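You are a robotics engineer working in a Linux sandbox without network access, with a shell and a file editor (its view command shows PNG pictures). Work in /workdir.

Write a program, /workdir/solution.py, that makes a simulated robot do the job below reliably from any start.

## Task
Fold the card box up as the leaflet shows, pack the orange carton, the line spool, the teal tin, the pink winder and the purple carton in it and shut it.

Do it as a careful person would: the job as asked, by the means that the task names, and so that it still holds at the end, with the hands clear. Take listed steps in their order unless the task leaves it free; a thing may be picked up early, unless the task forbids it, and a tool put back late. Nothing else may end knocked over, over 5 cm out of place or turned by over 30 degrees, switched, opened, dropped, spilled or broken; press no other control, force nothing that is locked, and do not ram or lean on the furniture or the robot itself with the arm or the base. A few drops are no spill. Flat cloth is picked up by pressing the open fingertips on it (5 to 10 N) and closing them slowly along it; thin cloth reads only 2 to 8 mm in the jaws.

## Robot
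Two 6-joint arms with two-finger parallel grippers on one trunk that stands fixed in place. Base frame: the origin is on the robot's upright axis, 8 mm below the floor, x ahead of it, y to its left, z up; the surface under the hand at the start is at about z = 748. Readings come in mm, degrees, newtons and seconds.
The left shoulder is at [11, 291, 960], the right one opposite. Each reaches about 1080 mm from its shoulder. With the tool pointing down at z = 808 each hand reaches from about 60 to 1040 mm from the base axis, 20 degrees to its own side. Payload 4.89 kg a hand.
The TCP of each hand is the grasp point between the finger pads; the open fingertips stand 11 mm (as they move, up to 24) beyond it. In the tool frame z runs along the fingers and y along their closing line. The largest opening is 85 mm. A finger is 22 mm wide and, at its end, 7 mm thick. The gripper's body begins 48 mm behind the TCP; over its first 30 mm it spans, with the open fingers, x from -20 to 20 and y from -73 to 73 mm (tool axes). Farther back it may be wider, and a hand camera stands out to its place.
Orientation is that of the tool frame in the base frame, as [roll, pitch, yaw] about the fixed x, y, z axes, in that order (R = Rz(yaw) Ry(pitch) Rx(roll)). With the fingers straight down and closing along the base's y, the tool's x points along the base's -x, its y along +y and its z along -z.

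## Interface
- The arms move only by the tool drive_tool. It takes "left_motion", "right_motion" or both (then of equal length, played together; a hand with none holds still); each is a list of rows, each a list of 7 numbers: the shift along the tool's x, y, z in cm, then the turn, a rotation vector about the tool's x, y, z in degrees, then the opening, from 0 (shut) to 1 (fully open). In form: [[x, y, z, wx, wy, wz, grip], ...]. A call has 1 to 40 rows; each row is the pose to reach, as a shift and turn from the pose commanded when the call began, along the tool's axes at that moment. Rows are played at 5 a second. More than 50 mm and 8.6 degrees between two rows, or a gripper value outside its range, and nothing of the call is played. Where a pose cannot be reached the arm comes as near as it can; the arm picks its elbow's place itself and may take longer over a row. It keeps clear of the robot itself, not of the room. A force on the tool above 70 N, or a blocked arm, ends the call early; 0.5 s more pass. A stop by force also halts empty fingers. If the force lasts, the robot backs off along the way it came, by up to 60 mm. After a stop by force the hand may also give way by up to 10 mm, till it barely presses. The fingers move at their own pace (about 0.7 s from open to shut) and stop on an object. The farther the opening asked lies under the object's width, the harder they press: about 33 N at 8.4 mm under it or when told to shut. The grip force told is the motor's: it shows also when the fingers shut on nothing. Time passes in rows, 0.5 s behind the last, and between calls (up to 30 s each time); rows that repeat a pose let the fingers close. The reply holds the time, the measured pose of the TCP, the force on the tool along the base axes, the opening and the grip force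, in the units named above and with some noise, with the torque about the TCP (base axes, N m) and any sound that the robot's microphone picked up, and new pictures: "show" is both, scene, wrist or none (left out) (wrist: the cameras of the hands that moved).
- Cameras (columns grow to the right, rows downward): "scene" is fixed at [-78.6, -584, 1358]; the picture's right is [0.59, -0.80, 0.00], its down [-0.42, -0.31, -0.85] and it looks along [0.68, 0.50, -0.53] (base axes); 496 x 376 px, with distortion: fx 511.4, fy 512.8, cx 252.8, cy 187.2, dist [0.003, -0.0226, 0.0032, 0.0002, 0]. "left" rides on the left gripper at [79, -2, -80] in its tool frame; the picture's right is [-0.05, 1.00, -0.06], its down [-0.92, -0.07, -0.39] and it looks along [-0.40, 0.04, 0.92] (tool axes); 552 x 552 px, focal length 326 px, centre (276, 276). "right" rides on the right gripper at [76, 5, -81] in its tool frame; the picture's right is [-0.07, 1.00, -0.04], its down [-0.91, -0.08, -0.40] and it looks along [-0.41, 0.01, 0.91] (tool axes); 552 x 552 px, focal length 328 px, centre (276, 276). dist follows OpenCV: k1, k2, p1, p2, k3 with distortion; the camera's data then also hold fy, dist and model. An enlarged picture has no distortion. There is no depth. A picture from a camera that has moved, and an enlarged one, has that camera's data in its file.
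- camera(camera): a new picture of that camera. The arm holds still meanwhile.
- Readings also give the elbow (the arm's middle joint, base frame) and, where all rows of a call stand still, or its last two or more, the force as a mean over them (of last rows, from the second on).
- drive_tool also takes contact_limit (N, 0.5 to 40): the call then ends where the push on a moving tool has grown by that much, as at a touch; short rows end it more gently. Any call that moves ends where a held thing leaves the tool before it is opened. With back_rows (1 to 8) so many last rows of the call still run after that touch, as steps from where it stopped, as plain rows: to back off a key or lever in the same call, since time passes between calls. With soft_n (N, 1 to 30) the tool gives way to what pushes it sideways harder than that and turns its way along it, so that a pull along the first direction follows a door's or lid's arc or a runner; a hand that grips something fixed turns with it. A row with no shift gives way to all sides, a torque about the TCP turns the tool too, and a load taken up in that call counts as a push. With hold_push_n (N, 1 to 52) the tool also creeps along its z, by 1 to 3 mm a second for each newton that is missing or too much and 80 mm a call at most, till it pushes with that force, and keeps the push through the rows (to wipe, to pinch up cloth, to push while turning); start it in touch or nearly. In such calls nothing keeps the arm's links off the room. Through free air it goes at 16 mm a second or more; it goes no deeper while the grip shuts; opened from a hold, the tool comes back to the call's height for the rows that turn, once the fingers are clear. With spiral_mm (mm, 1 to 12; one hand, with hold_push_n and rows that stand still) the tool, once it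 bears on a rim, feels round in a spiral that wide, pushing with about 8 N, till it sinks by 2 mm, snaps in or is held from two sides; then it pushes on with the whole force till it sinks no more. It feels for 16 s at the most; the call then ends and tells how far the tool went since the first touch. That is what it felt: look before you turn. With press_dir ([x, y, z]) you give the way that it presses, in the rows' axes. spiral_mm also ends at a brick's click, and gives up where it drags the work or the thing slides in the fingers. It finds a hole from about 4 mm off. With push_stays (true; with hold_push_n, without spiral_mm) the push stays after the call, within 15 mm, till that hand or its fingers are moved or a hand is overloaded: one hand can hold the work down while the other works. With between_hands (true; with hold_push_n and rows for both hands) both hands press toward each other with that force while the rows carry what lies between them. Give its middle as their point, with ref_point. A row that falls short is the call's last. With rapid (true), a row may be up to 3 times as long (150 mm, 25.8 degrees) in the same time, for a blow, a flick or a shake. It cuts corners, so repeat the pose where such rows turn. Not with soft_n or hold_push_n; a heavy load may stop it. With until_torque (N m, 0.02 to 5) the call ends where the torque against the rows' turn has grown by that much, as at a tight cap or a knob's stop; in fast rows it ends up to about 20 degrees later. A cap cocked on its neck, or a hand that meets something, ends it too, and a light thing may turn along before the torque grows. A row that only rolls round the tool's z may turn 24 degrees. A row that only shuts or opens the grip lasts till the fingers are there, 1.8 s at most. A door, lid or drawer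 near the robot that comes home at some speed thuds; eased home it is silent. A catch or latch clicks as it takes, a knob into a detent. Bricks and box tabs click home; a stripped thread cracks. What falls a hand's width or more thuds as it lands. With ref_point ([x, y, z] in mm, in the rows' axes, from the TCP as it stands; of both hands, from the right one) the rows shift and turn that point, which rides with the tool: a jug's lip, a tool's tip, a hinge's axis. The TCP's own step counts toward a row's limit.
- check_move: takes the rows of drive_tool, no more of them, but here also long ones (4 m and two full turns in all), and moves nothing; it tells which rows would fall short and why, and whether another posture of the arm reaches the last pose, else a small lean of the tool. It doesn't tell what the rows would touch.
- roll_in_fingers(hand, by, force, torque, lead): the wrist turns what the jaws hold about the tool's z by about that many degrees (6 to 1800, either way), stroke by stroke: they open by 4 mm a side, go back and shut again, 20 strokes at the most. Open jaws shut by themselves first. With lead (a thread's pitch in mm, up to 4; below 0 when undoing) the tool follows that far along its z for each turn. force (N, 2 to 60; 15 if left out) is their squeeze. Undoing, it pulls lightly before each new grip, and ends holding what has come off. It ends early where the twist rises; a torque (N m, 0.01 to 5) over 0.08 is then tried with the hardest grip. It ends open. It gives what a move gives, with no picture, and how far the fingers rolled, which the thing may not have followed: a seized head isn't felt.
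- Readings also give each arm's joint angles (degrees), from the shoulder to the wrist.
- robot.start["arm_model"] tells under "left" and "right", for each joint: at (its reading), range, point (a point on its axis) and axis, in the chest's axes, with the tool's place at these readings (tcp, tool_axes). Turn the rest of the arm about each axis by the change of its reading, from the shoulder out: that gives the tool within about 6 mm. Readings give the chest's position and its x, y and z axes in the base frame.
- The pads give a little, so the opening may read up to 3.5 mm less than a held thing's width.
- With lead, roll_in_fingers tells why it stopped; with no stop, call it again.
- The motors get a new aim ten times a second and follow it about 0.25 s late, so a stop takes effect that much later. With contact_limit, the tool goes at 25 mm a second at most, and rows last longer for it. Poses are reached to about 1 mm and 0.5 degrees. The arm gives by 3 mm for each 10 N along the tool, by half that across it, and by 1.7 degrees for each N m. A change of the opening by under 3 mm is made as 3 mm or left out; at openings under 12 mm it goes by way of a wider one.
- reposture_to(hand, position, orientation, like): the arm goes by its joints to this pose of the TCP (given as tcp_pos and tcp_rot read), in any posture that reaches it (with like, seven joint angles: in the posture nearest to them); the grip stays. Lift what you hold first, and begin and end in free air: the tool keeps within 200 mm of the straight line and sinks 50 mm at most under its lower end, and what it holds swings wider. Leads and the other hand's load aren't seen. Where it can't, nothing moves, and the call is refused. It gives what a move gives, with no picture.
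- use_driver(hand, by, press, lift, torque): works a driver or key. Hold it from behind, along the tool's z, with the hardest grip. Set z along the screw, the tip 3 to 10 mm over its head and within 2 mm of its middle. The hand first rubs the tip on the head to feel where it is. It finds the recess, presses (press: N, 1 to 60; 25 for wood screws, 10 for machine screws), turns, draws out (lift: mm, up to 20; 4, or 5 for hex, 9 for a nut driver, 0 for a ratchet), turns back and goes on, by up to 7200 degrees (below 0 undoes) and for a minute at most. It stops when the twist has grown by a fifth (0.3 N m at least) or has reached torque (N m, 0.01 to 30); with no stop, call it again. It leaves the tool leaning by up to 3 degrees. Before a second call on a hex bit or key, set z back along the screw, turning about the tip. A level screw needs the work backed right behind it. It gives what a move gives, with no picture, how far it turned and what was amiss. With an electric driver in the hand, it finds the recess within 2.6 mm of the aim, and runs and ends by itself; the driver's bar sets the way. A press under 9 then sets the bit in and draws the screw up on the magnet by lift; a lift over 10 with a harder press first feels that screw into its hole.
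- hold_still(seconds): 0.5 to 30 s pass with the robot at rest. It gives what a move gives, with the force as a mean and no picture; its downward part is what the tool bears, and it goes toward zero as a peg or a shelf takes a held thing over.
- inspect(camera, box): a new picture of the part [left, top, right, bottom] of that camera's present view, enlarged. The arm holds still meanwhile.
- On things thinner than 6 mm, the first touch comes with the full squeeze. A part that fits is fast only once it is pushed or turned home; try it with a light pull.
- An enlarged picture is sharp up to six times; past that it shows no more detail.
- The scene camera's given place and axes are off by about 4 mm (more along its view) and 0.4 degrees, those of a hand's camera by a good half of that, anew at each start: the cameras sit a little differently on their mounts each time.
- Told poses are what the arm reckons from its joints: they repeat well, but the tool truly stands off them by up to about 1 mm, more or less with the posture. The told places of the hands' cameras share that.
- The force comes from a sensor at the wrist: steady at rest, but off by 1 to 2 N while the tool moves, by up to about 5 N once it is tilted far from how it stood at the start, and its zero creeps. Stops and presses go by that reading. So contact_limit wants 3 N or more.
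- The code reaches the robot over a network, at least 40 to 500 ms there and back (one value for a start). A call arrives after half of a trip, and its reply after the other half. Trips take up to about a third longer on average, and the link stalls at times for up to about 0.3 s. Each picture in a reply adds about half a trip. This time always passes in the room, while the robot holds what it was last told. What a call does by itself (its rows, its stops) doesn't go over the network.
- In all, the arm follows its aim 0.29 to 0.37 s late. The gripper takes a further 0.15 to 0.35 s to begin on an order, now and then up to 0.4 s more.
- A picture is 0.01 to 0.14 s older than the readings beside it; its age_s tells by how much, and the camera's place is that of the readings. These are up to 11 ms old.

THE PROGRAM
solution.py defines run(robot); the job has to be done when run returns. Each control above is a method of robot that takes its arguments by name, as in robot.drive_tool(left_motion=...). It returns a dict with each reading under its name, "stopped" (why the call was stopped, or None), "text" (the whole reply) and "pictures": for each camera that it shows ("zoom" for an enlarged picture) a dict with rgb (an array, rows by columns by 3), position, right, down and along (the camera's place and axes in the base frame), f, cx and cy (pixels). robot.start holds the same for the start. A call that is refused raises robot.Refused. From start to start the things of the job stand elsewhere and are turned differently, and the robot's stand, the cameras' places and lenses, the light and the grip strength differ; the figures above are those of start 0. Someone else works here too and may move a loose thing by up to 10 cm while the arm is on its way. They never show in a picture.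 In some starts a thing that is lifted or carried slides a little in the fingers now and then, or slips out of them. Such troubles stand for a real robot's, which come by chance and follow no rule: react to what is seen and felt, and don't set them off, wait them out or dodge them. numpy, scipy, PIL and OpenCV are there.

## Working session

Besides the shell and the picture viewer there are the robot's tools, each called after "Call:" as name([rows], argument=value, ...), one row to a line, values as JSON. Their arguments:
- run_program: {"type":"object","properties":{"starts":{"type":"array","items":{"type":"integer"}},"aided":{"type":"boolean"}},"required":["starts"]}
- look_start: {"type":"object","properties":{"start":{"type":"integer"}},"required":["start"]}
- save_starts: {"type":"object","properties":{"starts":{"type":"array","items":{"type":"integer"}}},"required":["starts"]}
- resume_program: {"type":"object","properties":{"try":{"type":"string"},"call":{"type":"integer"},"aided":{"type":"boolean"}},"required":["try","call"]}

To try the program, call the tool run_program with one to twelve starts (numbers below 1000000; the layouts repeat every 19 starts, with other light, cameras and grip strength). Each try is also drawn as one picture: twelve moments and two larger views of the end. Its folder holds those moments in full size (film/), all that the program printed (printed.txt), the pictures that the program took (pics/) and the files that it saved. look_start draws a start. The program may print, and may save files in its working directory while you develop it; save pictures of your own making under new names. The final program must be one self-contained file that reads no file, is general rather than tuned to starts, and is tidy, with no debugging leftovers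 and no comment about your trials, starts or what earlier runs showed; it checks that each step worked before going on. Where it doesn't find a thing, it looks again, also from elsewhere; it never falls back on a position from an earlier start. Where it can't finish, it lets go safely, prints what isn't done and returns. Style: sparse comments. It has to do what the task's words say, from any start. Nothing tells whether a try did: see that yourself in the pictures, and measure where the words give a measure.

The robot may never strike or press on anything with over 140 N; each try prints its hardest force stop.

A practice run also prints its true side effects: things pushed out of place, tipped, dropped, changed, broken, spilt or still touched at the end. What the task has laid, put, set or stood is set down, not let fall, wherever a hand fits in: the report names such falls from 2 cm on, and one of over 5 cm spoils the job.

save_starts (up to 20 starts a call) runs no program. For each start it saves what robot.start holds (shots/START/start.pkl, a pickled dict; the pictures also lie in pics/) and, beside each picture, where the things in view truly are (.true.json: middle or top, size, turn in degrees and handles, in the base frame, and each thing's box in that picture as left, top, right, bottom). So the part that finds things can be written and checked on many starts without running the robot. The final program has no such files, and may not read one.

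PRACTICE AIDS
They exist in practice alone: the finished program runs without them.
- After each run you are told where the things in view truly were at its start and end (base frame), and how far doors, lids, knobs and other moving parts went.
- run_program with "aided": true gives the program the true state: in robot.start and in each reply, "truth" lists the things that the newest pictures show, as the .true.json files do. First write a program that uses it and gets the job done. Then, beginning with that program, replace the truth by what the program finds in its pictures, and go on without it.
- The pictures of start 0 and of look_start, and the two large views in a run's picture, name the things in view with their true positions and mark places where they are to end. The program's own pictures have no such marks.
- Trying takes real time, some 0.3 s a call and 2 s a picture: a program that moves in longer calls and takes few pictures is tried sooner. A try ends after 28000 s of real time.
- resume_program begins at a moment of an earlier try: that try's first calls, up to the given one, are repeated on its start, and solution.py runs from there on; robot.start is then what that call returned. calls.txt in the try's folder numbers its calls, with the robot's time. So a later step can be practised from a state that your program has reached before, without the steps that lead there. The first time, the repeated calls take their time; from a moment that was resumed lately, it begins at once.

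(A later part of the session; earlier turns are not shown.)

```bash
cd /workdir && sed -n 1040,1510p solution.py; cat dev.py
```

```text
                    self.sync([h])
                    p, R, width = self.cmd[h]
                    if self.width(h) > 14 and self.last[h + "_finger_force"] > 4 and self.force(h)[2] < 10:
                        self.move(h, (p - (self.fingertip(h)[2] - self.table) * Z, R, width), step=3, contact_limit=5)
                    p, width = self.pose(h)[0], self.width(h) + 8
                    self.move(h, (p, R, width), wait=3)
                    self.move(h, drawn_in(h, (vec(*p[:2], self.table + 190), R, width)), step=12)
                except (Missed, self.robot.Refused):
                    continue

    def attempt(self, step, *args):
        for self.tries in range(6):
            try:
                return step(*args)
            except (Missed, self.robot.Refused) as trouble:
                complaint, self.sight = str(trouble), (None, None)
                print(f"Setback: {complaint}.")
                self.retreat()
        raise Missed(complaint)


class Crease:
    """A panel that lies on the table: a point on its crease, the bearing away from that, and its depth."""

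    def __init__(self, box, point, bearing, depth):
        self.box, self.point, self.bearing, self.depth = box, vec(*point, 0), bearing, depth
        self.out = vec(cos(bearing), sin(bearing), 0)

    def at(self, r, z, lean=0):
        """The pose with the shut fingertips' leading edge r outside the crease and z over the table."""
        R = tool(self.bearing, lean)
        return self.box.tip(self.point + r * self.out + z * Z + 11 * R[:, 0], R)

    def rub(self, angle, push, drag):
        """Press on the panel's cut edge and drag it upward, by aiming as far past it as the arm gives."""
        drag *= min(1, angle / 15)
        return self.at(self.depth * cos(angle) - 0.4 * (push * cos(angle) + drag * sin(angle)),
                       self.depth * sin(angle) + 0.33 * (drag * cos(angle) - push * sin(angle)), 0.13 * push)

    def face(self, angle, r, lean):
        """Bear on the panel's outer face."""
        return self.at(r * cos(angle) + 1.5 * sin(angle), 1.5 + r * sin(angle) - 1.5 * cos(angle), lean)

    def scoop(self, angle, r, lean, under):
        """Let the panel's edge rest on the side of the leaning fingers."""
        z = max(r * sin(angle) - under * cos(lean), 22 * sin(lean))
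        return self.at(r * cos(angle) - under * sin(lean), z, lean)


class Job(Bench):
    """The leaflet's steps. Card springs back by about half, so free folds are made far past square."""

    def hold(self, h, spot, camera, lean=20, width=30):
        """Hold the card down on the table with parted fingertips."""
        self.travel({h: self.box.tip([*spot, 50], tool(camera, lean), width)})
        self.press(h, spot, camera, lean, width)

    def press(self, h, spot, camera, lean=20, width=30):
        R, z = tool(camera, lean), CARD + 11 * sin(lean)
        self.lower(h, self.box.tip([*spot, z + 7], R, width))
        self.move(h, self.box.tip([*spot, z - 19.5], R, width), step=5)
        expect(self.force(h)[2] > 20, "the card is not held down")

    def hold_lid(self, h):
        """Hold the lid flat; if it was raised, that tips the tray up."""
        s = SIGN[h]
        arc = [self.box.tip(HINGE + rot(X, a) @ vec(35 * s, 115, 0) + vec(0, -22, 5), tool(90 - 90 * s, 20), 30)
               for a in np.linspace(self.folds.get("back", 0) + 14, 7, 7)]
        self.travel({h: arc[0]})
        self.tipped = True
        self.move(h, *arc, step=10)
        self.press(h, (35 * s, 152), 90 - 90 * s)

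    def prise(self, h, panel, angle, push, drag):
        """Start a fold by lifting the panel's edge off the table, unless it is off already."""
        d = panel.depth
        self.travel({h: panel.at(d + 8, 50)})
        for push in push * vec(1, 1.25, 1.5):
            self.move(h, panel.at(d + 8, 6), step=20)
            idle = self.force(h)
            self.move(h, panel.at(d + 7, 0), panel.at(d + 3, 0), panel.rub(0, push, drag), step=3)
            flat = (self.force(h) - idle) @ panel.box.R @ panel.out > 5
            if flat:
                panel.point += panel.out * ((panel.box.local(self.fingertip(h)) - panel.point) @ panel.out - 11 - d)
            self.move(h, *[panel.rub(a, push, drag) for a in range(0, angle + 1, 5)], step=4)
            lifted = norm(self.force(h) - idle) > 4
            self.move(h, panel.at(d + 8, d * sin(angle) + 4), step=12)
            if lifted or not flat:
                return
        raise Missed("the panel's edge does not come off the table")

    def overfold(self, h, panel, seconds, lean):
        d = panel.depth
        self.prise(h, panel, 60, 19, 4.2)
        self.move(h, panel.at(d + 8, 20, 15), panel.at(d + 4, 7, 15),
                  *[panel.face(a, 0.73 * d, np.interp(a, (120, 165), (15, lean))) for a in np.linspace(15, 167.5, 19)],
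                  step=8)
        self.pause(seconds)
        self.move(h, *[panel.face(a, 0.73 * d, lean) for a in np.linspace(151, 70, 6)], panel.at(28, 58), step=15)

    def hands_at(self, s):
        """The hand that folds a side; the other one holds the floor down."""
        h = LEFT if s * sin(self.box.yaw) > 0 else RIGHT
        sign = -SIGN[h]
        away = sign * np.clip(sign * wrap(self.box.yaw + 90 + 90 * s), 55, 150)
        self.rest(h)
        self.hold(OTHER[h], (-35 * s, 0), away - self.box.yaw)
        return h

    def square_up(self, h):
        return self.turn_box(h, 90 * np.sign(sin(self.box.yaw)))

    def raise_side(self):
        raised = [s for s in (1, -1) if self.folds.get(("side", s))]
        if raised:
            self.square_up(RIGHT)
        else:
            self.locate(RIGHT)
            if self.clear_space():
                self.locate(RIGHT)
        s = -raised[0] if raised else 1 if cos(self.box.yaw) < 0 else -1
        h = self.hands_at(s)
        self.overfold(h, Crease(self.box, (91.5 * s, 0), 90 - 90 * s, 38), 8, 15)
        self.release(OTHER[h])
        side, *_ = self.measure(h, {("side", s): 93, ("back ear", s): -38, ("front ear", s): -38})
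        if side < 86:
            self.folds["side", s] = 0
            raise Missed("the side does not stay up")

    def turn_ears(self, s):
        self.square_up(RIGHT)
        h = self.hands_at(s)
        R = tool(90 - 90 * s)
        for end in (1, -1):
            def bear(angle, z=6):
                along, normal = vec(-sin(angle), cos(angle), 0), vec(cos(angle), sin(angle), 0)
                half = max(abs(normal) @ (11, 6.5, 0), abs(normal) @ (7, 12.5, 0))
                return self.box.tip(vec(s, end, 1) * (vec(92.5, 56, z) + 31 * along + (half + 1.5) * normal), R)

            self.travel({h: bear(-62, 50)})
            self.move(h, bear(-62, 9), step=20)
            # The fingers rise on the way, to lift the ear over the slot in the floor.
            self.move(h, *[bear(a, np.interp(a, (55, 112, 160), (5, 16, 7))) for a in np.linspace(-48, 168, 16)],
                      step=12, wait=12)
            self.move(h, *[bear(a) for a in np.linspace(153, 75, 6)], bear(75, 55), step=25)
        self.right_side(h, s)
        self.release(OTHER[h])
        angles = self.measure(h, {("side", s): 90, ("back ear", s): 90, ("front ear", s): 90})
        expect(min(angles) > 83, "an ear does not stay in")

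    def right_side(self, h, s):
        side = Crease(self.box, (91.5 * s, 0), 90 - 90 * s, 38)
        self.move(h, side.at(25, 55), side.at(22, 26), step=40)
        self.move(h, side.at(0, 26), step=5)
        self.move(h, side.at(8, 26), side.at(16, 26), side.at(25, 60), step=20)

    def raise_front(self):
        self.turn_box(RIGHT, -10)
        self.rest(RIGHT)
        self.hold(LEFT, (0, 20), 90, 30, 50)
        self.headroom, self.clicked = 130, False
        edge = Crease(self.box, (0, -98), -90, 42.5)
        self.prise(RIGHT, edge, 50, 16, 5)
        wall = Crease(self.box, (0, edge.point[1] + 39), -90, 81.5)
        self.move(RIGHT, wall.at(90, 20, 10), wall.at(86, 4.5, 10), step=12)
        self.move(RIGHT, *[wall.scoop(7 + 28 * t, 78 - 3 * t, 10 + 25 * t, 6 + 6 * t) for t in np.linspace(0, 1, 8)],
                  *[wall.face(a, 70, 35) for a in range(40, 101, 10)], step=7)
        self.move(RIGHT, *[wall.at(1.5 * cos(a) - 35 * sin(a), 40.5 + 35 * cos(a) + 1.5 * sin(a), 35 - a / 5)
                           for a in range(30, 81, 10)], step=7)
        self.move(RIGHT, wall.at(-10, 75, 25), wall.at(55, 80, 25), step=20)
        self.release(LEFT)
        self.folds.update(front=47, top=25)
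        expect(likeness([self.locate(RIGHT)], self.box, {}, ["inner"]) < 0.4, "the front wall still lies flat")

    def tuck_front(self):
        """The right hand bends the wall's top over and keeps it so, while the left one tucks the inner wall in."""
        wall = Crease(self.box, (0, -59.8), -90, 81.5)
        self.travel({RIGHT: wall.at(75, 80, 33)})
        self.hold(LEFT, (0, 20), 90, 30, 50)

        def top(a, b):
            return wall.at(38.2 * cos(a) + 11 * cos(a + b) + 1.5 * sin(a + b),
                           1.5 + 38.2 * sin(a) + 11 * sin(a + b) - 1.5 * cos(a + b), 33)

        self.move(RIGHT, wall.at(55, 45, 33), *[top(a, 25) for a in range(40, 91, 10)], top(90, 40), top(90, 57),
                  step=8)
        self.move(RIGHT, self.box.tip([0, -58.1, 29.5], tool(-90, 33)), step=3)
        expect(self.force(RIGHT)[2] > 12, "the front wall does not stand")
        self.release(LEFT, 45)
        inner = Crease(self.box, (0, -59.8), 90, 37)

        def tuck(a, r, deeper=0.0):
            return inner.at(6.3 + r * sin(a) + 1.5 * cos(a) - deeper * cos(20),
                            39 + max(a - 82, 0) / 10 - r * cos(a) + 1.5 * sin(a) + deeper * sin(20), 20)

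        self.move(LEFT, inner.at(60, 80, 20), inner.at(24, 80, 20), step=20, wait=2)
        self.move(LEFT, *[tuck(a, 36.8, 6 + (a - 70) / 12) for a in range(130, 69, -10)], step=6)
        self.move(LEFT, *[tuck(a, 31) for a in range(60, 29, -10)], step=5)
        for y, z in (8, 14.5), (-2, 14.5), (-8, 14.5), (-14, 14.5), (-10, 7), (2, 12), (-16, 12), (-14, 4):
            if not self.clicked:
                self.move(LEFT, inner.at(y, z, 20), step=2)
        self.move(LEFT, inner.at(18, 12, 20), inner.at(40, 50, 20), step=5)
        self.rest(LEFT)
        self.release(RIGHT)

    def roll_front(self):
        if not self.clicked:
            self.turn_box(RIGHT, -10)
            self.tuck_front()
        expect(self.clicked, "the front wall's tabs do not click home")
        self.folds.update(dict.fromkeys(["front", "top", "inner", *product(("side", "front ear"), (1, -1))], 90))
        self.locate(RIGHT)
        self.travel({RIGHT: self.box.tip([0, -56.5, 55], tool(-90))})
        self.move(RIGHT, self.box.tip([0, -56.5, 31], tool(-90)), step=4, wait=5)
        expect(self.force(RIGHT)[2] > 12 and self.fingertip(RIGHT)[2] < self.table + 43, "the front wall is not rolled")
        self.middle, self.sweep = vec(0, 80, 0), 183
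        self.centre[0] -= np.clip(0.3 * (self.centre[0] - 650), -40, 40)

    def raise_back(self):
        """Crease the back wall by tipping the tray up over the lid, which is held flat."""
        def grip(angle):
            lean = np.interp(angle, (0, 70, 97), (-30, 40, 52))
            return HINGE + rot(X, -angle) @ vec(-91.5, -44, 11.5), tool(90, lean)

        self.turn_box(RIGHT, 45)
        tilt = 0.8 * self.folds.get("back", 0)
        self.rest(RIGHT)
        self.headroom, self.focus, self.postures = 170, 75, [{"back": a} for a in range(0, 50, 12)]
        self.hold_lid(LEFT)
        self.pinch(RIGHT, *grip(tilt))
        self.move(RIGHT, *[self.box.tip(*grip(a)) for a in np.linspace(tilt + 5, 97, 19)], wait=2)
        self.move(RIGHT, *[self.box.tip(*grip(a)) for a in np.linspace(90, 42, 8)])
        self.let_go(RIGHT)
        self.release(LEFT)
        self.locate(RIGHT)
        expect(self.folds["back"] > 26, "the back wall does not stay up")

    def fold_wing(self, h):
        s = SIGN[h]
        self.turn_box(RIGHT, 45)
        self.rest(h)
        self.hold_lid(OTHER[h])
        self.overfold(h, Crease(self.box, (87 * s, 158), 90 - 90 * s, 30), 3, 0)
        self.release(OTHER[h])
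        wing, = self.measure(RIGHT, {("wing", s): 91})
        expect(wing > 85, "the lid's wing does not stay in")
        self.folds["wing", s] = 91

    def fold_flap(self):
        """Take the flap by its faces and bend it over, with the lid bearing on the table."""
        def grip(back, slope):
            return HINGE + rot(X, back) @ vec(0, 146.3, 0) + rot(X, slope) @ (12 * Y), rot(X, slope - 90) @ tool(180)

        self.focus, self.sight = 125, (None, None)
        self.turn_box(RIGHT, 45)
        flap, = self.measure(RIGHT, {"flap": 0})
        back = self.folds["back"]
        self.rest(LEFT, aside=400, height=300)
        self.pinch(RIGHT, *grip(back, back + max(flap, 10)))
        way = [self.box.tip(*grip(*angles)) for angles in np.linspace((back, back + max(flap, 10)), (1.5, 80), 8)]
        self.tipped = True
        self.move(RIGHT, *way, *[self.box.tip(*grip(1.5, a)) for a in np.linspace(87, 130, 7)], wait=3)
        self.move(RIGHT, *[self.box.tip(*grip(*angles)) for angles in np.linspace((1.5, 95), (back, back + 64), 7)])
        self.let_go(RIGHT)
        self.tipped = False
        flap, = self.measure(RIGHT, {"flap": 64})
        expect(flap > 50, "the lid's flap does not stay in")
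        self.focus, self.postures = 30, [{"back": self.folds["back"]}]

    def measure(self, h, meant):
        """Look at the box and tell at what angles the panels stand that are meant to stand so."""
        self.folds.update(meant)
        view = self.locate(h)
        for name in meant:
            self.folds[name] = fold_angle(view, self.box, self.folds, name)
        return [self.folds[name] for name in meant]

    def breadth(self, name):
        return SIZES[name][1] * self.scales.get(name, 1)

    def span(self, name):
        """From where to where a packed thing reaches along the box."""
        thing = self.where(name)
        turn = thing.yaw - self.box.yaw
        half = thing.radius if thing.round else (abs(thing.length * cos(turn)) + abs(thing.width * sin(turn))) / 2
        return self.box.local(thing.foot)[0] + vec(-half, half)

    def slot(self, thing):
        """Where a thing goes: the long carton along the back, the others in a row before it."""
        half = thing.width / 2
        if thing.name == ORANGE:
            return thing.length / 2 - 79, 48 - half
        if thing.name == SPOOL:
            return half - 73, -12
        if thing.name == TIN:
            return self.span(SPOOL)[1] + 19 + half, -12
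        if thing.name == WINDER:
            return 73 - half, 2
        return (self.span(TIN)[1] + self.span(WINDER)[0]) / 2, -9

    def berth(self, thing, across):
        """A thing's slot, or the nearest place where it and the fingers fit: the spot and the camera's bearing."""
        slot, usual = vec(*self.slot(thing), CARD), 0 if thing.name in (ORANGE, PURPLE) else 90
< truncated lines 304-339 >
...              self.nudge(h, TIN, -1, max(left - lack, row - 81))
            else:
                self.nudge(h, WINDER, 1, min(right + lack, 83 - self.breadth(WINDER)))

    def pack(self, name):
        h = LEFT
        self.locate(h)
        for _ in range(3):
            thing = self.where(name)
            if self.inside(thing):
                off = abs(self.box.local(thing.foot)[:2] - self.slot(thing))
                straight = thing.round or abs(wrap(thing.yaw - self.box.yaw - 90 * (name != ORANGE), 180)) < 12
                if name in self.placed or straight and all(off < (8, 20)) or self.plan_grip(thing).room < 2:
                    break
            h = self.put_in(name)
        expect(self.inside(self.where(name)), f"the {name} is not in the box")
        if name == TIN:
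            row = sum(map(self.breadth, (SPOOL, TIN)))
            self.nudge(h, TIN, -1, row - np.clip(row + self.breadth(PURPLE) + self.breadth(WINDER) - 64, 72, 81))

    def put_in(self, name):
        if name == PURPLE and not self.inside(self.where(name)):
            self.make_room(LEFT)
        thing, grip = self.approach(name)
        h = grip.hand
        spot, camera = self.berth(thing, grip.across)
        self.placed.discard(name)
        self.grasp(thing, grip)
        grip = grip._replace(R=self.box.R @ tool(-90 if camera else 90 + 90 * SIGN[h]))
        self.carry(grip, *self.detour(thing.foot, spot), spot, show="wrist")
        aim = spot - self.overhang(grip, 0) * grip.R[:, 0]
        down = self.set_down(grip, thing.at(aim, self.box.yaw + camera + 90 * (name == PURPLE)))
        self.placed.add(name)
        seen = find_things([self.locate(h)], spot[2]).get(name)
        if down and seen and norm(seen.foot - spot) < 20:
            del self.lost[name]
        return h

    def shut(self):
        contents = find_things([self.locate(LEFT)], self.table + CARD)
        if self.folds["back"] < 72 or len(contents) > 1:
            for name in SIZES:
                if name in self.things and not self.inside(self.things[name]):
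                    self.attempt(self.pack, name)
            self.turn_box(LEFT, -10)
            self.postures = [dict(back=a, lid=b) for a, b in ((88, 92), (52, 53), (50, 28), (36, 25), (38, 0))]
            self.slides, self.headroom = [0, -14, -28, -42], 195
            self.tuck_lid()
        else:
            self.travel({LEFT: self.box.tip([0, 0, 75], tool(90, 30))})
        self.rest(RIGHT)
        self.move(LEFT, *[self.box.tip([0, y, 70], tool(90, 30)) for y in (-2, -48)], step=15)
        self.move(LEFT, self.box.tip([0, -50, 45], tool(90, 30)), step=3)
        # Seen from behind, a lid that stands ajar hides the front wall.
        view, = self.look({LEFT: self.box.tip([0, 120, 175], tool(90, 27), 85)})
        expect(self.fit_box(view, self.box) and self.folds["back"] > 78
               and likeness([view], self.box, {**self.folds, "back": 87, "lid": 93}, ("front", "top")) > 0.5,
               "the lid does not stay shut")
        self.rest(*HANDS)

    def tuck_lid(self):
        """The left hand brings the lid over and holds its back edge, while the right one leads the flap in."""
        front, back = tool(-90, 33), tool(90, 30)
        at = self.box.tip

        def push(wall, lid, r, under=0):
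            p = HINGE + rot(X, wall) @ (38 * Y) + rot(X, wall + lid) @ vec(0, r, -1.5)
            return at(p + 11 * back[:, 0] + under * back[:, 2], back)

        def guide(y, z):
            return Crease(self.box, (0, 0), -90, 0).at(1 - y, z, 10)

        def flap(lid, fold):
            a = 90 + lid + fold
            return guide(59 - 108.3 * sin(lid) + 16 * cos(a) + 1.5 * sin(a),
                         39.5 + 108.3 * cos(lid) + 16 * sin(a) - 1.5 * cos(a))

        self.rest(RIGHT)
        self.travel({LEFT: at([0, 225, 50], back)})
        self.travel({RIGHT: at([0, -61, 52], front)})
        self.move(RIGHT, at([0, -58.5, 32], front), step=4)
        expect(self.force(RIGHT)[2] > 10, "the front wall is not held")
        self.move(LEFT, *[push(a, 0, 108, 14) for a in range(25, 56, 10)], *[push(a, 0, 94) for a in range(60, 91, 10)],
                  step=15)
        self.move(LEFT, *[push(90, a, 94 - a / 2) for a in np.linspace(7, 55, 8)], step=10)
        self.move(LEFT, *[push(90, a, 70) for a in (40, 20, 0, -20)], push(50, 20, 12), step=20)
        self.move(LEFT, *[push(a, 25, 12) for a in range(55, 91, 7)], push(90, 42, 11), push(90, 58, 11), step=6)
        self.move(LEFT, at([0, 57.3, 30.5], back), step=3)
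        expect(self.force(LEFT)[2] > 10, "the lid is not held")
        self.move(RIGHT, at([0, -66, 50], front), guide(-80, 70), guide(-65, 125), guide(-27, 125), step=20)
        self.move(RIGHT, flap(52, 30), flap(56, 45), flap(59, 65), step=8)
        self.move(RIGHT, flap(62, 85), flap(66, 103), step=3)
        self.move(RIGHT, flap(75, 108), step=3)
        self.move(RIGHT, guide(-46, 36), step=3)
        self.move(LEFT, at([0, 60, 52], back), at([0, 30, 70], back), at([0, 0, 68], back), step=15)
        self.move(LEFT, at([0, 0, 54], back), step=3)
        self.move(RIGHT, guide(-50, 45), guide(-60, 46), guide(-80, 60), step=4)
        idle = self.force(LEFT)[2]
        self.move(LEFT, at([0, -2, 47], back), step=2)
        expect(self.force(LEFT)[2] < idle + 6.5, "the flap does not go in")

    def steps(self):
        return [("find the blank", self.find_blank),
                ("raise the first side", self.raise_side),
                ("raise the second side", self.raise_side),
                ("turn two ears in", self.turn_ears, 1),
                ("turn the other ears in", self.turn_ears, -1),
                ("raise the front wall", self.raise_front),
                ("roll the front wall", self.roll_front),
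                ("raise the back wall", self.raise_back),
                ("fold one wing of the lid in", self.fold_wing, RIGHT),
                ("fold the other wing in", self.fold_wing, LEFT),
                ("fold the lid's flap in", self.fold_flap),
                ("turn the box for packing", self.turn_box, LEFT, -90),
                *[(f"pack the {name}", self.pack, name) for name in SIZES],
                ("shut the lid", self.shut)]


def run(robot):
    job = Job(robot)
    steps = job.steps()
    for done, (_, *step) in enumerate(steps):
        try:
            job.attempt(*step)
        except Exception as trouble:
            job.retreat()
            print(f"Stopped: {trouble}. Not done: {', '.join(name for name, *_ in steps[done:])}.")
            return
    print("The box is folded, packed and shut.")


# ---- development harness ----
import pickle, sys, base64, zlib, time, traceback
TR = {}; NC = [0]; VIEWS = []; JOB = [None]
def log(*a):
    with open("log.txt", "a") as f: print(*a, file=f)
def upd(r):
    seen = {}
    for t in r.get("truth", []):
        TR[t["name"]] = t; seen[t["name"]] = t
    return seen
def short(n):
    return "".join(w[0] for w in n.split()[2:]).upper() if n != "card box lid" else "LID"
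def L(a, d=0): return ",".join("%.*f" % (d, x) for x in a)
def angles(seen): return " ".join("%s=%d" % (short(n), t["now"]) for n, t in sorted(seen.items()) if "now" in t and abs(t["now"]) >= 1)
class Spy:
    def __init__(self, robot):
        self.r = robot; self.start = robot.start; self.Refused = robot.Refused
    def __getattr__(self, name):
        f = getattr(self.r, name)
        def call(**kw):
            fr = sys._getframe(1); names = []
            while fr and fr.f_code.co_name not in ("attempt", "run", "spied"):
                if fr.f_code.co_name not in ("drive", "move"): names.append(fr.f_code.co_name)
                fr = fr.f_back
            if names and names[0] in SHOW and name == "drive_tool": kw.setdefault("show", SHOW[names[0]])
            try: r = f(**kw)
            finally: NC[0] += 1
            j = JOB[0]; j.last = r; seen = upd(r)
            B = j.box or Frame([0, 0, 742], 0)
            s = "%d t%.0f %s" % (NC[0], r["time"], "<".join(names[:3]))
            for h in HANDS:
                if h + "_motion" in kw or norm(j.force(h)) > 6:
                    s += " %s[%s] F[%s] w%.1f/%.0f" % (h[0].upper() if h + "_motion" in kw else h[0], L(B.local(j.fingertip(h)), 1), L(j.force(h) @ B.R), j.width(h), r[h + "_finger_force"])
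            if names and names[0] == 'prise': s += ' lean ' + L(split(B.R.T @ j.pose('left' if 'left_motion' in kw else 'right')[1])[:2], 1)
            if seen and r.get("pictures"):
                s += " | " + angles(seen)
                if "card box" in seen:
                    b = seen["card box"]; s += " box[%s] %.1f tilt%d" % (L(B.local(b["centre"])), wrap(b["yaw"] - B.yaw), b["tilt"])
            if r["stopped"] and "blocked" in r["stopped"]: s += " " + " ".join("%s tcp[%s] elbow[%s] q[%s]" % (h, L(r[h + "_tcp_pos"]), L(r[h + "_elbow"]), L(r[h + "_joint angles"])) for h in HANDS if h + "_joint angles" in r)
            log(s)
            ex = [l for l in r["text"].split("\n") if not l.startswith(("time", "left_", "right_", "chest", "left joints", "right joints", "taken")) and "of its own" not in l and not l.startswith("stops so far")]
            if ex: log("   !", " / ".join(ex).replace("; the commanded pose now lies on the row's line, as far along as the tool got", "").replace("the force on the tool changed by as much as was asked", "touch"))
            return r
        return call
SHOW = {}
_fit = Bench.fit_box
def fit_box(self, view, frame, *a):
    pre = dict(self.folds)
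    ok = _fit(self, view, frame, *a)
    b = TR.get("card box")
    VIEWS.append(dict(call=NC[0], last=self.last, mount=view.mount, offset=view.offset.copy(), guess=(frame.o.copy(), frame.yaw), box=(self.box.o.copy(), self.box.yaw), folds=pre, truth=dict(TR), ok=ok))
    log("   fit", ok, "like %.2f/%.2f" % (likeness([view], self.box, self.folds, LID), likeness([view], self.box, self.folds)), "at", L(self.box.o), "%.0f" % self.box.yaw, "back %.0f" % self.folds.get("back", 0), "err " + L([*self.box.local(b["centre"])[:2], wrap(b["yaw"] - self.box.yaw)], 1) if b else "")
    return ok
Bench.fit_box = fit_box
_fa = fold_angle
def fold_angle(view, frame, folds, name):
    a = _fa(view, frame, folds, name); log("   angle", name, a); return a
_ft = find_things
def find_things(views, z):
    f = _ft(views, z); j = JOB[0]; seen = {t["name"]: t for t in j.last.get("truth", [])}
    if len(views) == 1 and "back" in j.folds and z > j.table + 2:
        log("   things", " ".join("%s[%s]" % (n[:4], L(j.box.local(t["centre"])) + (" y%d" % wrap(t["yaw"] - j.box.yaw, 90) if n not in (SPOOL, TIN) else "") + (" TILT%d" % t["tilt"] if t["tilt"] else "") + (" e" + L((f[n].foot - t["centre"]) @ j.box.R[:, :2]) if n in f else " unseen")) for n, t in seen.items() if n in SIZES and abs(j.box.local(t["centre"])[:2]).max() < 100))
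    return f
_fs = fit_solid; SOLIDS = []
def fit_solid(views, name, near, scale):
    t = _fs(views, name, near, scale); j = JOB[0]; T = TR.get(SPOOL if name == LINE else name)
    SOLIDS.append(dict(call=NC[0], views=[v.__dict__ for v in views], name=name, near=near, scale=scale, truth=T, table=j.table, box=(j.box.o.copy(), j.box.yaw)))
    pickle.dump(SOLIDS, open("solids.pkl", "wb"))
    log("   solid", name, "true", T and (L(j.box.local(T["centre"])), T["tilt"]), "fit", t and (L(j.box.local(t.middle)), round(np.degrees(np.arccos(abs(t.axes[2, 2])))), "doubt %.2f" % t.doubt))
    return t
_carry = Bench.carry; DROPS = []
def carry(self, grip, *spots, **options):
    if DROPS and options.get("show") and self.held[0] == DROPS[0][0]:
        _, x, y, z, lean, *cam = DROPS.pop(0); h = grip.hand; assert abs(lean) <= 55 and z >= 45; grip = grip._replace(R=tool(*cam)) if cam else grip
        _carry(self, grip, *spots[:-1], self.box.point([x, y, 0])); R = grip.R @ rot(Y, lean); w = self.cmd[h][2]
        self.move(h, tip(self.box.point([x, y, z + 25]), grip.R, w), tip(self.box.point([x, y, z + 25]), R, w), tip(self.box.point([x, y, z]), R, w), step=5, contact_limit=8)
        self.move(h, tip(self.box.point([x, y, z]), R, w + 20), wait=3)
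        self.move(h, tip(self.box.point([x, y, 120]), R, w + 20), tip(self.box.point([x, y, 120]), grip.R, w + 20))
        MISSES[0] -= 1
        raise Missed("test drop")
    return _carry(self, grip, *spots, **options)
Bench.carry = carry
_grasp = Bench.grasp; OFFS = []
def grasp(self, thing, grip):
    if OFFS and "flap" in self.folds and thing.name == OFFS[0][0]:
        _, off, *blind = OFFS.pop(0); MISSES[0] -= 1; tries = self.tries; log("   OFF", off)
        if blind: self.tries = 3
        try: return _grasp(self, thing.at(thing.foot - off * grip.R[:, 0], thing.yaw), grip)
        finally: self.tries = tries
    return _grasp(self, thing, grip)
Bench.grasp = grasp
_overhang = Bench.overhang
def overhang(self, grip, unseen):
    o = _overhang(self, grip, unseen); log("   overhang %.1f" % o); return o
Bench.overhang = overhang
_attempt = Bench.attempt
def attempt(self, step, *args):
    def spied(*a):
        try: return step(*a)
        except (Missed, self.robot.Refused) as e:
            log("   MISSED", NC[0], step.__name__, a, e); MISSES[0] += 1
            if MISSES[0] > MAXMISS: raise SystemError("too many")
            raise
    return _attempt(self, spied, *args)
Bench.attempt = attempt
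MISSES = [0]; MAXMISS = 3; STATE = []; STOP = 99
def run(robot):
    robot = Spy(robot); upd(robot.start)
    job = JOB[0] = Job(robot)
    first = 0
    if STATE:
        first, NC[0], d, tr = min([pickle.loads(zlib.decompress(base64.b64decode(s))) for s in STATE], key=lambda s: sum(norm(s[2]["cmd"][h][0] - job.cmd[h][0]) for h in HANDS)); TR.update(tr)
        d["box"] = Frame(*d["box"]); d["things"] = {t[0]: Thing(*t) for t in d["things"]}
        d["spots"] = grid(d["spots"], 520, 520, 5); d["room"] = d["room"].astype(float)
        job.__dict__.update(d)
        if "scales" not in d: job.scales = {n: t.scale for n, t in job.things.items()}
    try:
        for k, (name, *step) in list(enumerate(job.steps()))[first:STOP]:
            log("== step", k, name, "call", NC[0])
            if k:
                d = {a: b for a, b in job.__dict__.items() if a not in ("robot", "last", "sight")}
                d.update(box=(job.box.o, job.box.yaw), things=[(t.name, t.foot, t.yaw, t.scale) for t in job.things.values()], spots=job.spots[104, 104], room=np.uint8(np.minimum(job.room, 255)))
                pickle.dump((k, NC[0], d, TR), open("state%d.pkl" % k, "wb"))
            job.attempt(*step)
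            if not k: log("   centre", L(job.centre), "blank", L(job.box.point(BLANK_MIDDLE)), "offset", job.offset[LEFT][2], list(job.things))
        print("finished")
    except Exception as e:
        print("ENDED in step", k, repr(e)[:100]); log("ENDED", "" if isinstance(e, (SystemError, Missed)) else traceback.format_exc())
    print("t=%.0f" % job.last["time"], angles(TR))
    pickle.dump(VIEWS, open("views.pkl", "wb"))
```

```bash
cd /workdir && ls runs/076_start1926 | head -40; grep -n "== step" runs/076_start1926/log.txt; sed -n 300,345p runs/071_start1926/calls.txt | cut -c1-150; cat runs/071_start1926/printed.txt
```

```text
calls.txt
film
film.png
log.txt
pics
printed.txt
solution.py
state1.pkl
state10.pkl
state11.pkl
state12.pkl
state13.pkl
state14.pkl
state15.pkl
state16.pkl
state17.pkl
state2.pkl
state3.pkl
state4.pkl
state5.pkl
state6.pkl
state7.pkl
state8.pkl
state9.pkl
views.pkl
1:== step 0 find the blank call 0
16:== step 1 raise the first side call 11
87:== step 2 raise the second side call 70
114:== step 3 turn two ears in call 91
137:== step 4 turn the other ears in call 109
159:== step 5 raise the front wall call 126
184:== step 6 roll the front wall call 148
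208:== step 7 raise the back wall call 169
239:== step 8 fold one wing of the lid in call 195
261:== step 9 fold the other wing in call 213
282:== step 10 fold the lid's flap in call 230
300:== step 11 turn the box for packing call 241
310:== step 12 pack the orange carton call 248
377:== step 13 pack the line spool call 289
396:== step 14 pack the teal tin call 300
441:== step 15 pack the pink winder call 330
504:== step 16 pack the purple carton call 367
523:== step 17 shut the lid call 379
300 891.3 s drive_tool
301 893.7 s drive_tool
302 896.2 s drive_tool
303 897.8 s drive_tool
304 901.1 s drive_tool
305 904.6 s drive_tool
306 907.3 s drive_tool
307 909.8 s drive_tool
308 912.1 s drive_tool
309 913.6 s drive_tool
310 920.4 s drive_tool
311 921.6 s drive_tool
312 925.4 s drive_tool
313 927.0 s drive_tool
314 928.9 s drive_tool
315 931.7 s drive_tool
316 934.9 s drive_tool
317 937.5 s drive_tool
318 939.6 s drive_tool
319 942.1 s drive_tool
320 944.4 s drive_tool
321 945.9 s drive_tool
322 952.9 s drive_tool
323 954.2 s drive_tool
324 956.9 s drive_tool
325 958.5 s drive_tool
326 960.0 s drive_tool
327 962.6 s drive_tool
328 967.4 s drive_tool
329 969.9 s drive_tool
330 972.7 s drive_tool
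331 976.1 s drive_tool
332 979.3 s drive_tool
333 982.1 s drive_tool
334 984.3 s drive_tool
335 986.4 s drive_tool
336 990.3 s drive_tool
337 991.8 s drive_tool
338 994.3 s drive_tool
339 996.1 s drive_tool
340 999.6 s drive_tool
341 1003.2 s drive_tool
342 1005.4 s drive_tool
343 1009.2 s drive_tool
344 1012.5 s drive_tool
345 1015.7 s drive_tool
Setback: stopped in row 9 (right hand): the held thing left the tool; the commanded pose is now the measured one.
Setback: the fingers met something.
Setback: the fingers met something.
Setback: the fingers met something.
Setback: the fingers met something.
Setback: the fingers met something.
Setback: the fingers met something.
Stopped: the fingers met something. Not done: pack the purple carton, shut the lid.
```

```bash
cd /workdir && ./mk 076_start1926:12 'OFFS=[(ORANGE,41,1)]' 'MAXMISS=9'
```

```text
resume 076_start1926 call 248
```

Call:
resume_program(try="076_start1926", call=248, aided=true)

```text
start 1926: the program ran to its end; ended at 1343 s after 200 calls; force stops 1, the hardest at 70 N; side effects: none; picture: runs/077_start1926/film.png
truly, at the start (base frame, mm): card box middle [790.0, 29.0, 738.0], turned -63.0 degrees; orange carton middle [685.0, -253.0, 746.0], turned -99.0 degrees; card box inside top [792.0, 29.0, 739.0], turned -63.0 degrees; line spool middle [748.0, -161.0, 745.0], turned -39.0 degrees; teal tin middle [717.0, 291.0, 746.0], turned -31.0 degrees; pink winder middle [854.0, 272.0, 746.0], turned -115.0 degrees; purple carton middle [850.0, -132.0, 747.0], turned 174.0 degrees; card box left back ear middle [810.0, 162.0, 738.0], turned to 0.0 degrees (shut 90.0, open 0.0); card box left side middle [740.0, 127.0, 738.0], turned to 0.0 degrees (shut 90.0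, open 0.0); card box left front ear middle [670.0, 91.0, 738.0], turned to 0.0 degrees (shut 90.0, open 0.0); card box left lid wing middle [882.0, 188.0, 738.0], turned to 0.0 degrees (shut 90.0, open 0.0); card box inner wall middle [681.0, -27.0, 738.0], turned to 0.0 degrees (shut 90.0, open 0.0); card box wall top middle [701.0, -17.0, 738.0], turned to -0.0 degrees (shut 90.0, open 0.0); card box right front ear middle [769.0, -106.0, 738.0], turned to 0.0 degrees (shut 90.0, open 0.0); card box back wall middle [860.0, 64.0, 738.0], turned to -0.0 degrees (shut 90.0, open 0.0); card box front wall middle [720.0, -7.0, 738.0], turned to -0.0 degrees (shut 90.0, open 0.0)
truly, at the end (base frame, mm): card box middle [712.0, -80.0, 738.0], turned -10.0 degrees; orange carton middle [730.0, -51.0, 749.0], turned -14.0 degrees; line spool middle [655.0, -83.0, 748.0], turned 12.0 degrees; teal tin middle [700.0, -90.0, 749.0], turned 115.0 degrees; pink winder middle [760.0, -90.0, 749.0], turned -114.0 degrees; purple carton middle [747.0, -119.0, 750.0], turned 170.0 degrees; card box lid flap middle [721.0, -30.0, 878.0], turned to 67.2 degrees (shut 90.0, open 0.0); card box lid middle [726.0, -7.0, 821.0], turned to 48.1 degrees (shut 90.0, open 0.0); card box left lid wing middle [638.0, -6.0, 821.0], turned to 91.5 degrees (shut 90.0, open 0.0); card box right lid wing middle [809.0, -37.0, 821.0], turned to 89.4 degrees (shut 90.0, open 0.0); card box back wall middle [725.0, -10.0, 753.0], turned to 51.7 degrees (shut 90.0, open 0.0); card box left back ear middle [654.0, -12.0, 756.0], turned to 89.0 degrees (shut 90.0, open 0.0); card box right back ear middle [790.0, -37.0, 756.0], turned to 89.3 degrees (shut 90.0, open 0.0); card box wall top middle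 [702.0, -135.0, 776.0], turned to 88.1 degrees (shut 90.0, open 0.0); card box front wall middle [702.0, -138.0, 757.0], turned to 89.2 degrees (shut 90.0, open 0.0); card box right side middle [802.0, -96.0, 757.0], turned to 91.8 degrees (shut 90.0, open 0.0)
truly, parts that move: card box left back ear turns from 90 (shut) to 0 (open) degrees: 0 at the start, -62.8 to 169.5 on the way, 89 at the end; card box left side turns from 90 (shut) to 0 (open) degrees: 0 at the start, 0 to 155.5 on the way, 90.9 at the end; card box left front ear turns from 90 (shut) to 0 (open) degrees: 0 at the start, -62.8 to 169.2 on the way, 89.5 at the end; card box left lid wing turns from 90 (shut) to 0 (open) degrees: 0 at the start, 0 to 162.1 on the way, 91.5 at the end; card box inner wall turns from 90 (shut) to 0 (open) degrees: 0 at the start, 0 to 105.1 on the way, 90.8 at the end; card box wall top turns from 90 (shut) to 0 (open) degrees: -0 at the start, -0 to 97.1 on the way, 88.1 at the end; card box right front ear turns from 90 (shut) to 0 (open) degrees: 0 at the start, -69.9 to 167.2 on the way, 89.5 at the end; card box back wall turns from 90 (shut) to 0 (open) degrees: -0 at the start, -0.1 to 91.7 on the way, 51.7 at the end
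Setback: stopped in row 6 (left hand): the held thing left the tool; the commanded pose is now the measured one.
Setback: stopped in row 3 (left hand): the force on the tool passed its limit at 70 N (the readings are from after the stop); the commanded pose is now the measured one.
Setback: the flap does not go in.
Setback: the flap does not go in.
Setback: the lid does not stay shut.
Setback: the flap does not go in.
Setback: the lid does not stay shut.
ENDED in step 17 Missed('the lid does not stay shut')
t=1343 BW=51 FW=89 IW=90 LBE=89 LFE=89 LLW=91 LS=90 LID=48 LF=67 RBE=89 RFE=89 RLW=89 RS=91 WT=88
```

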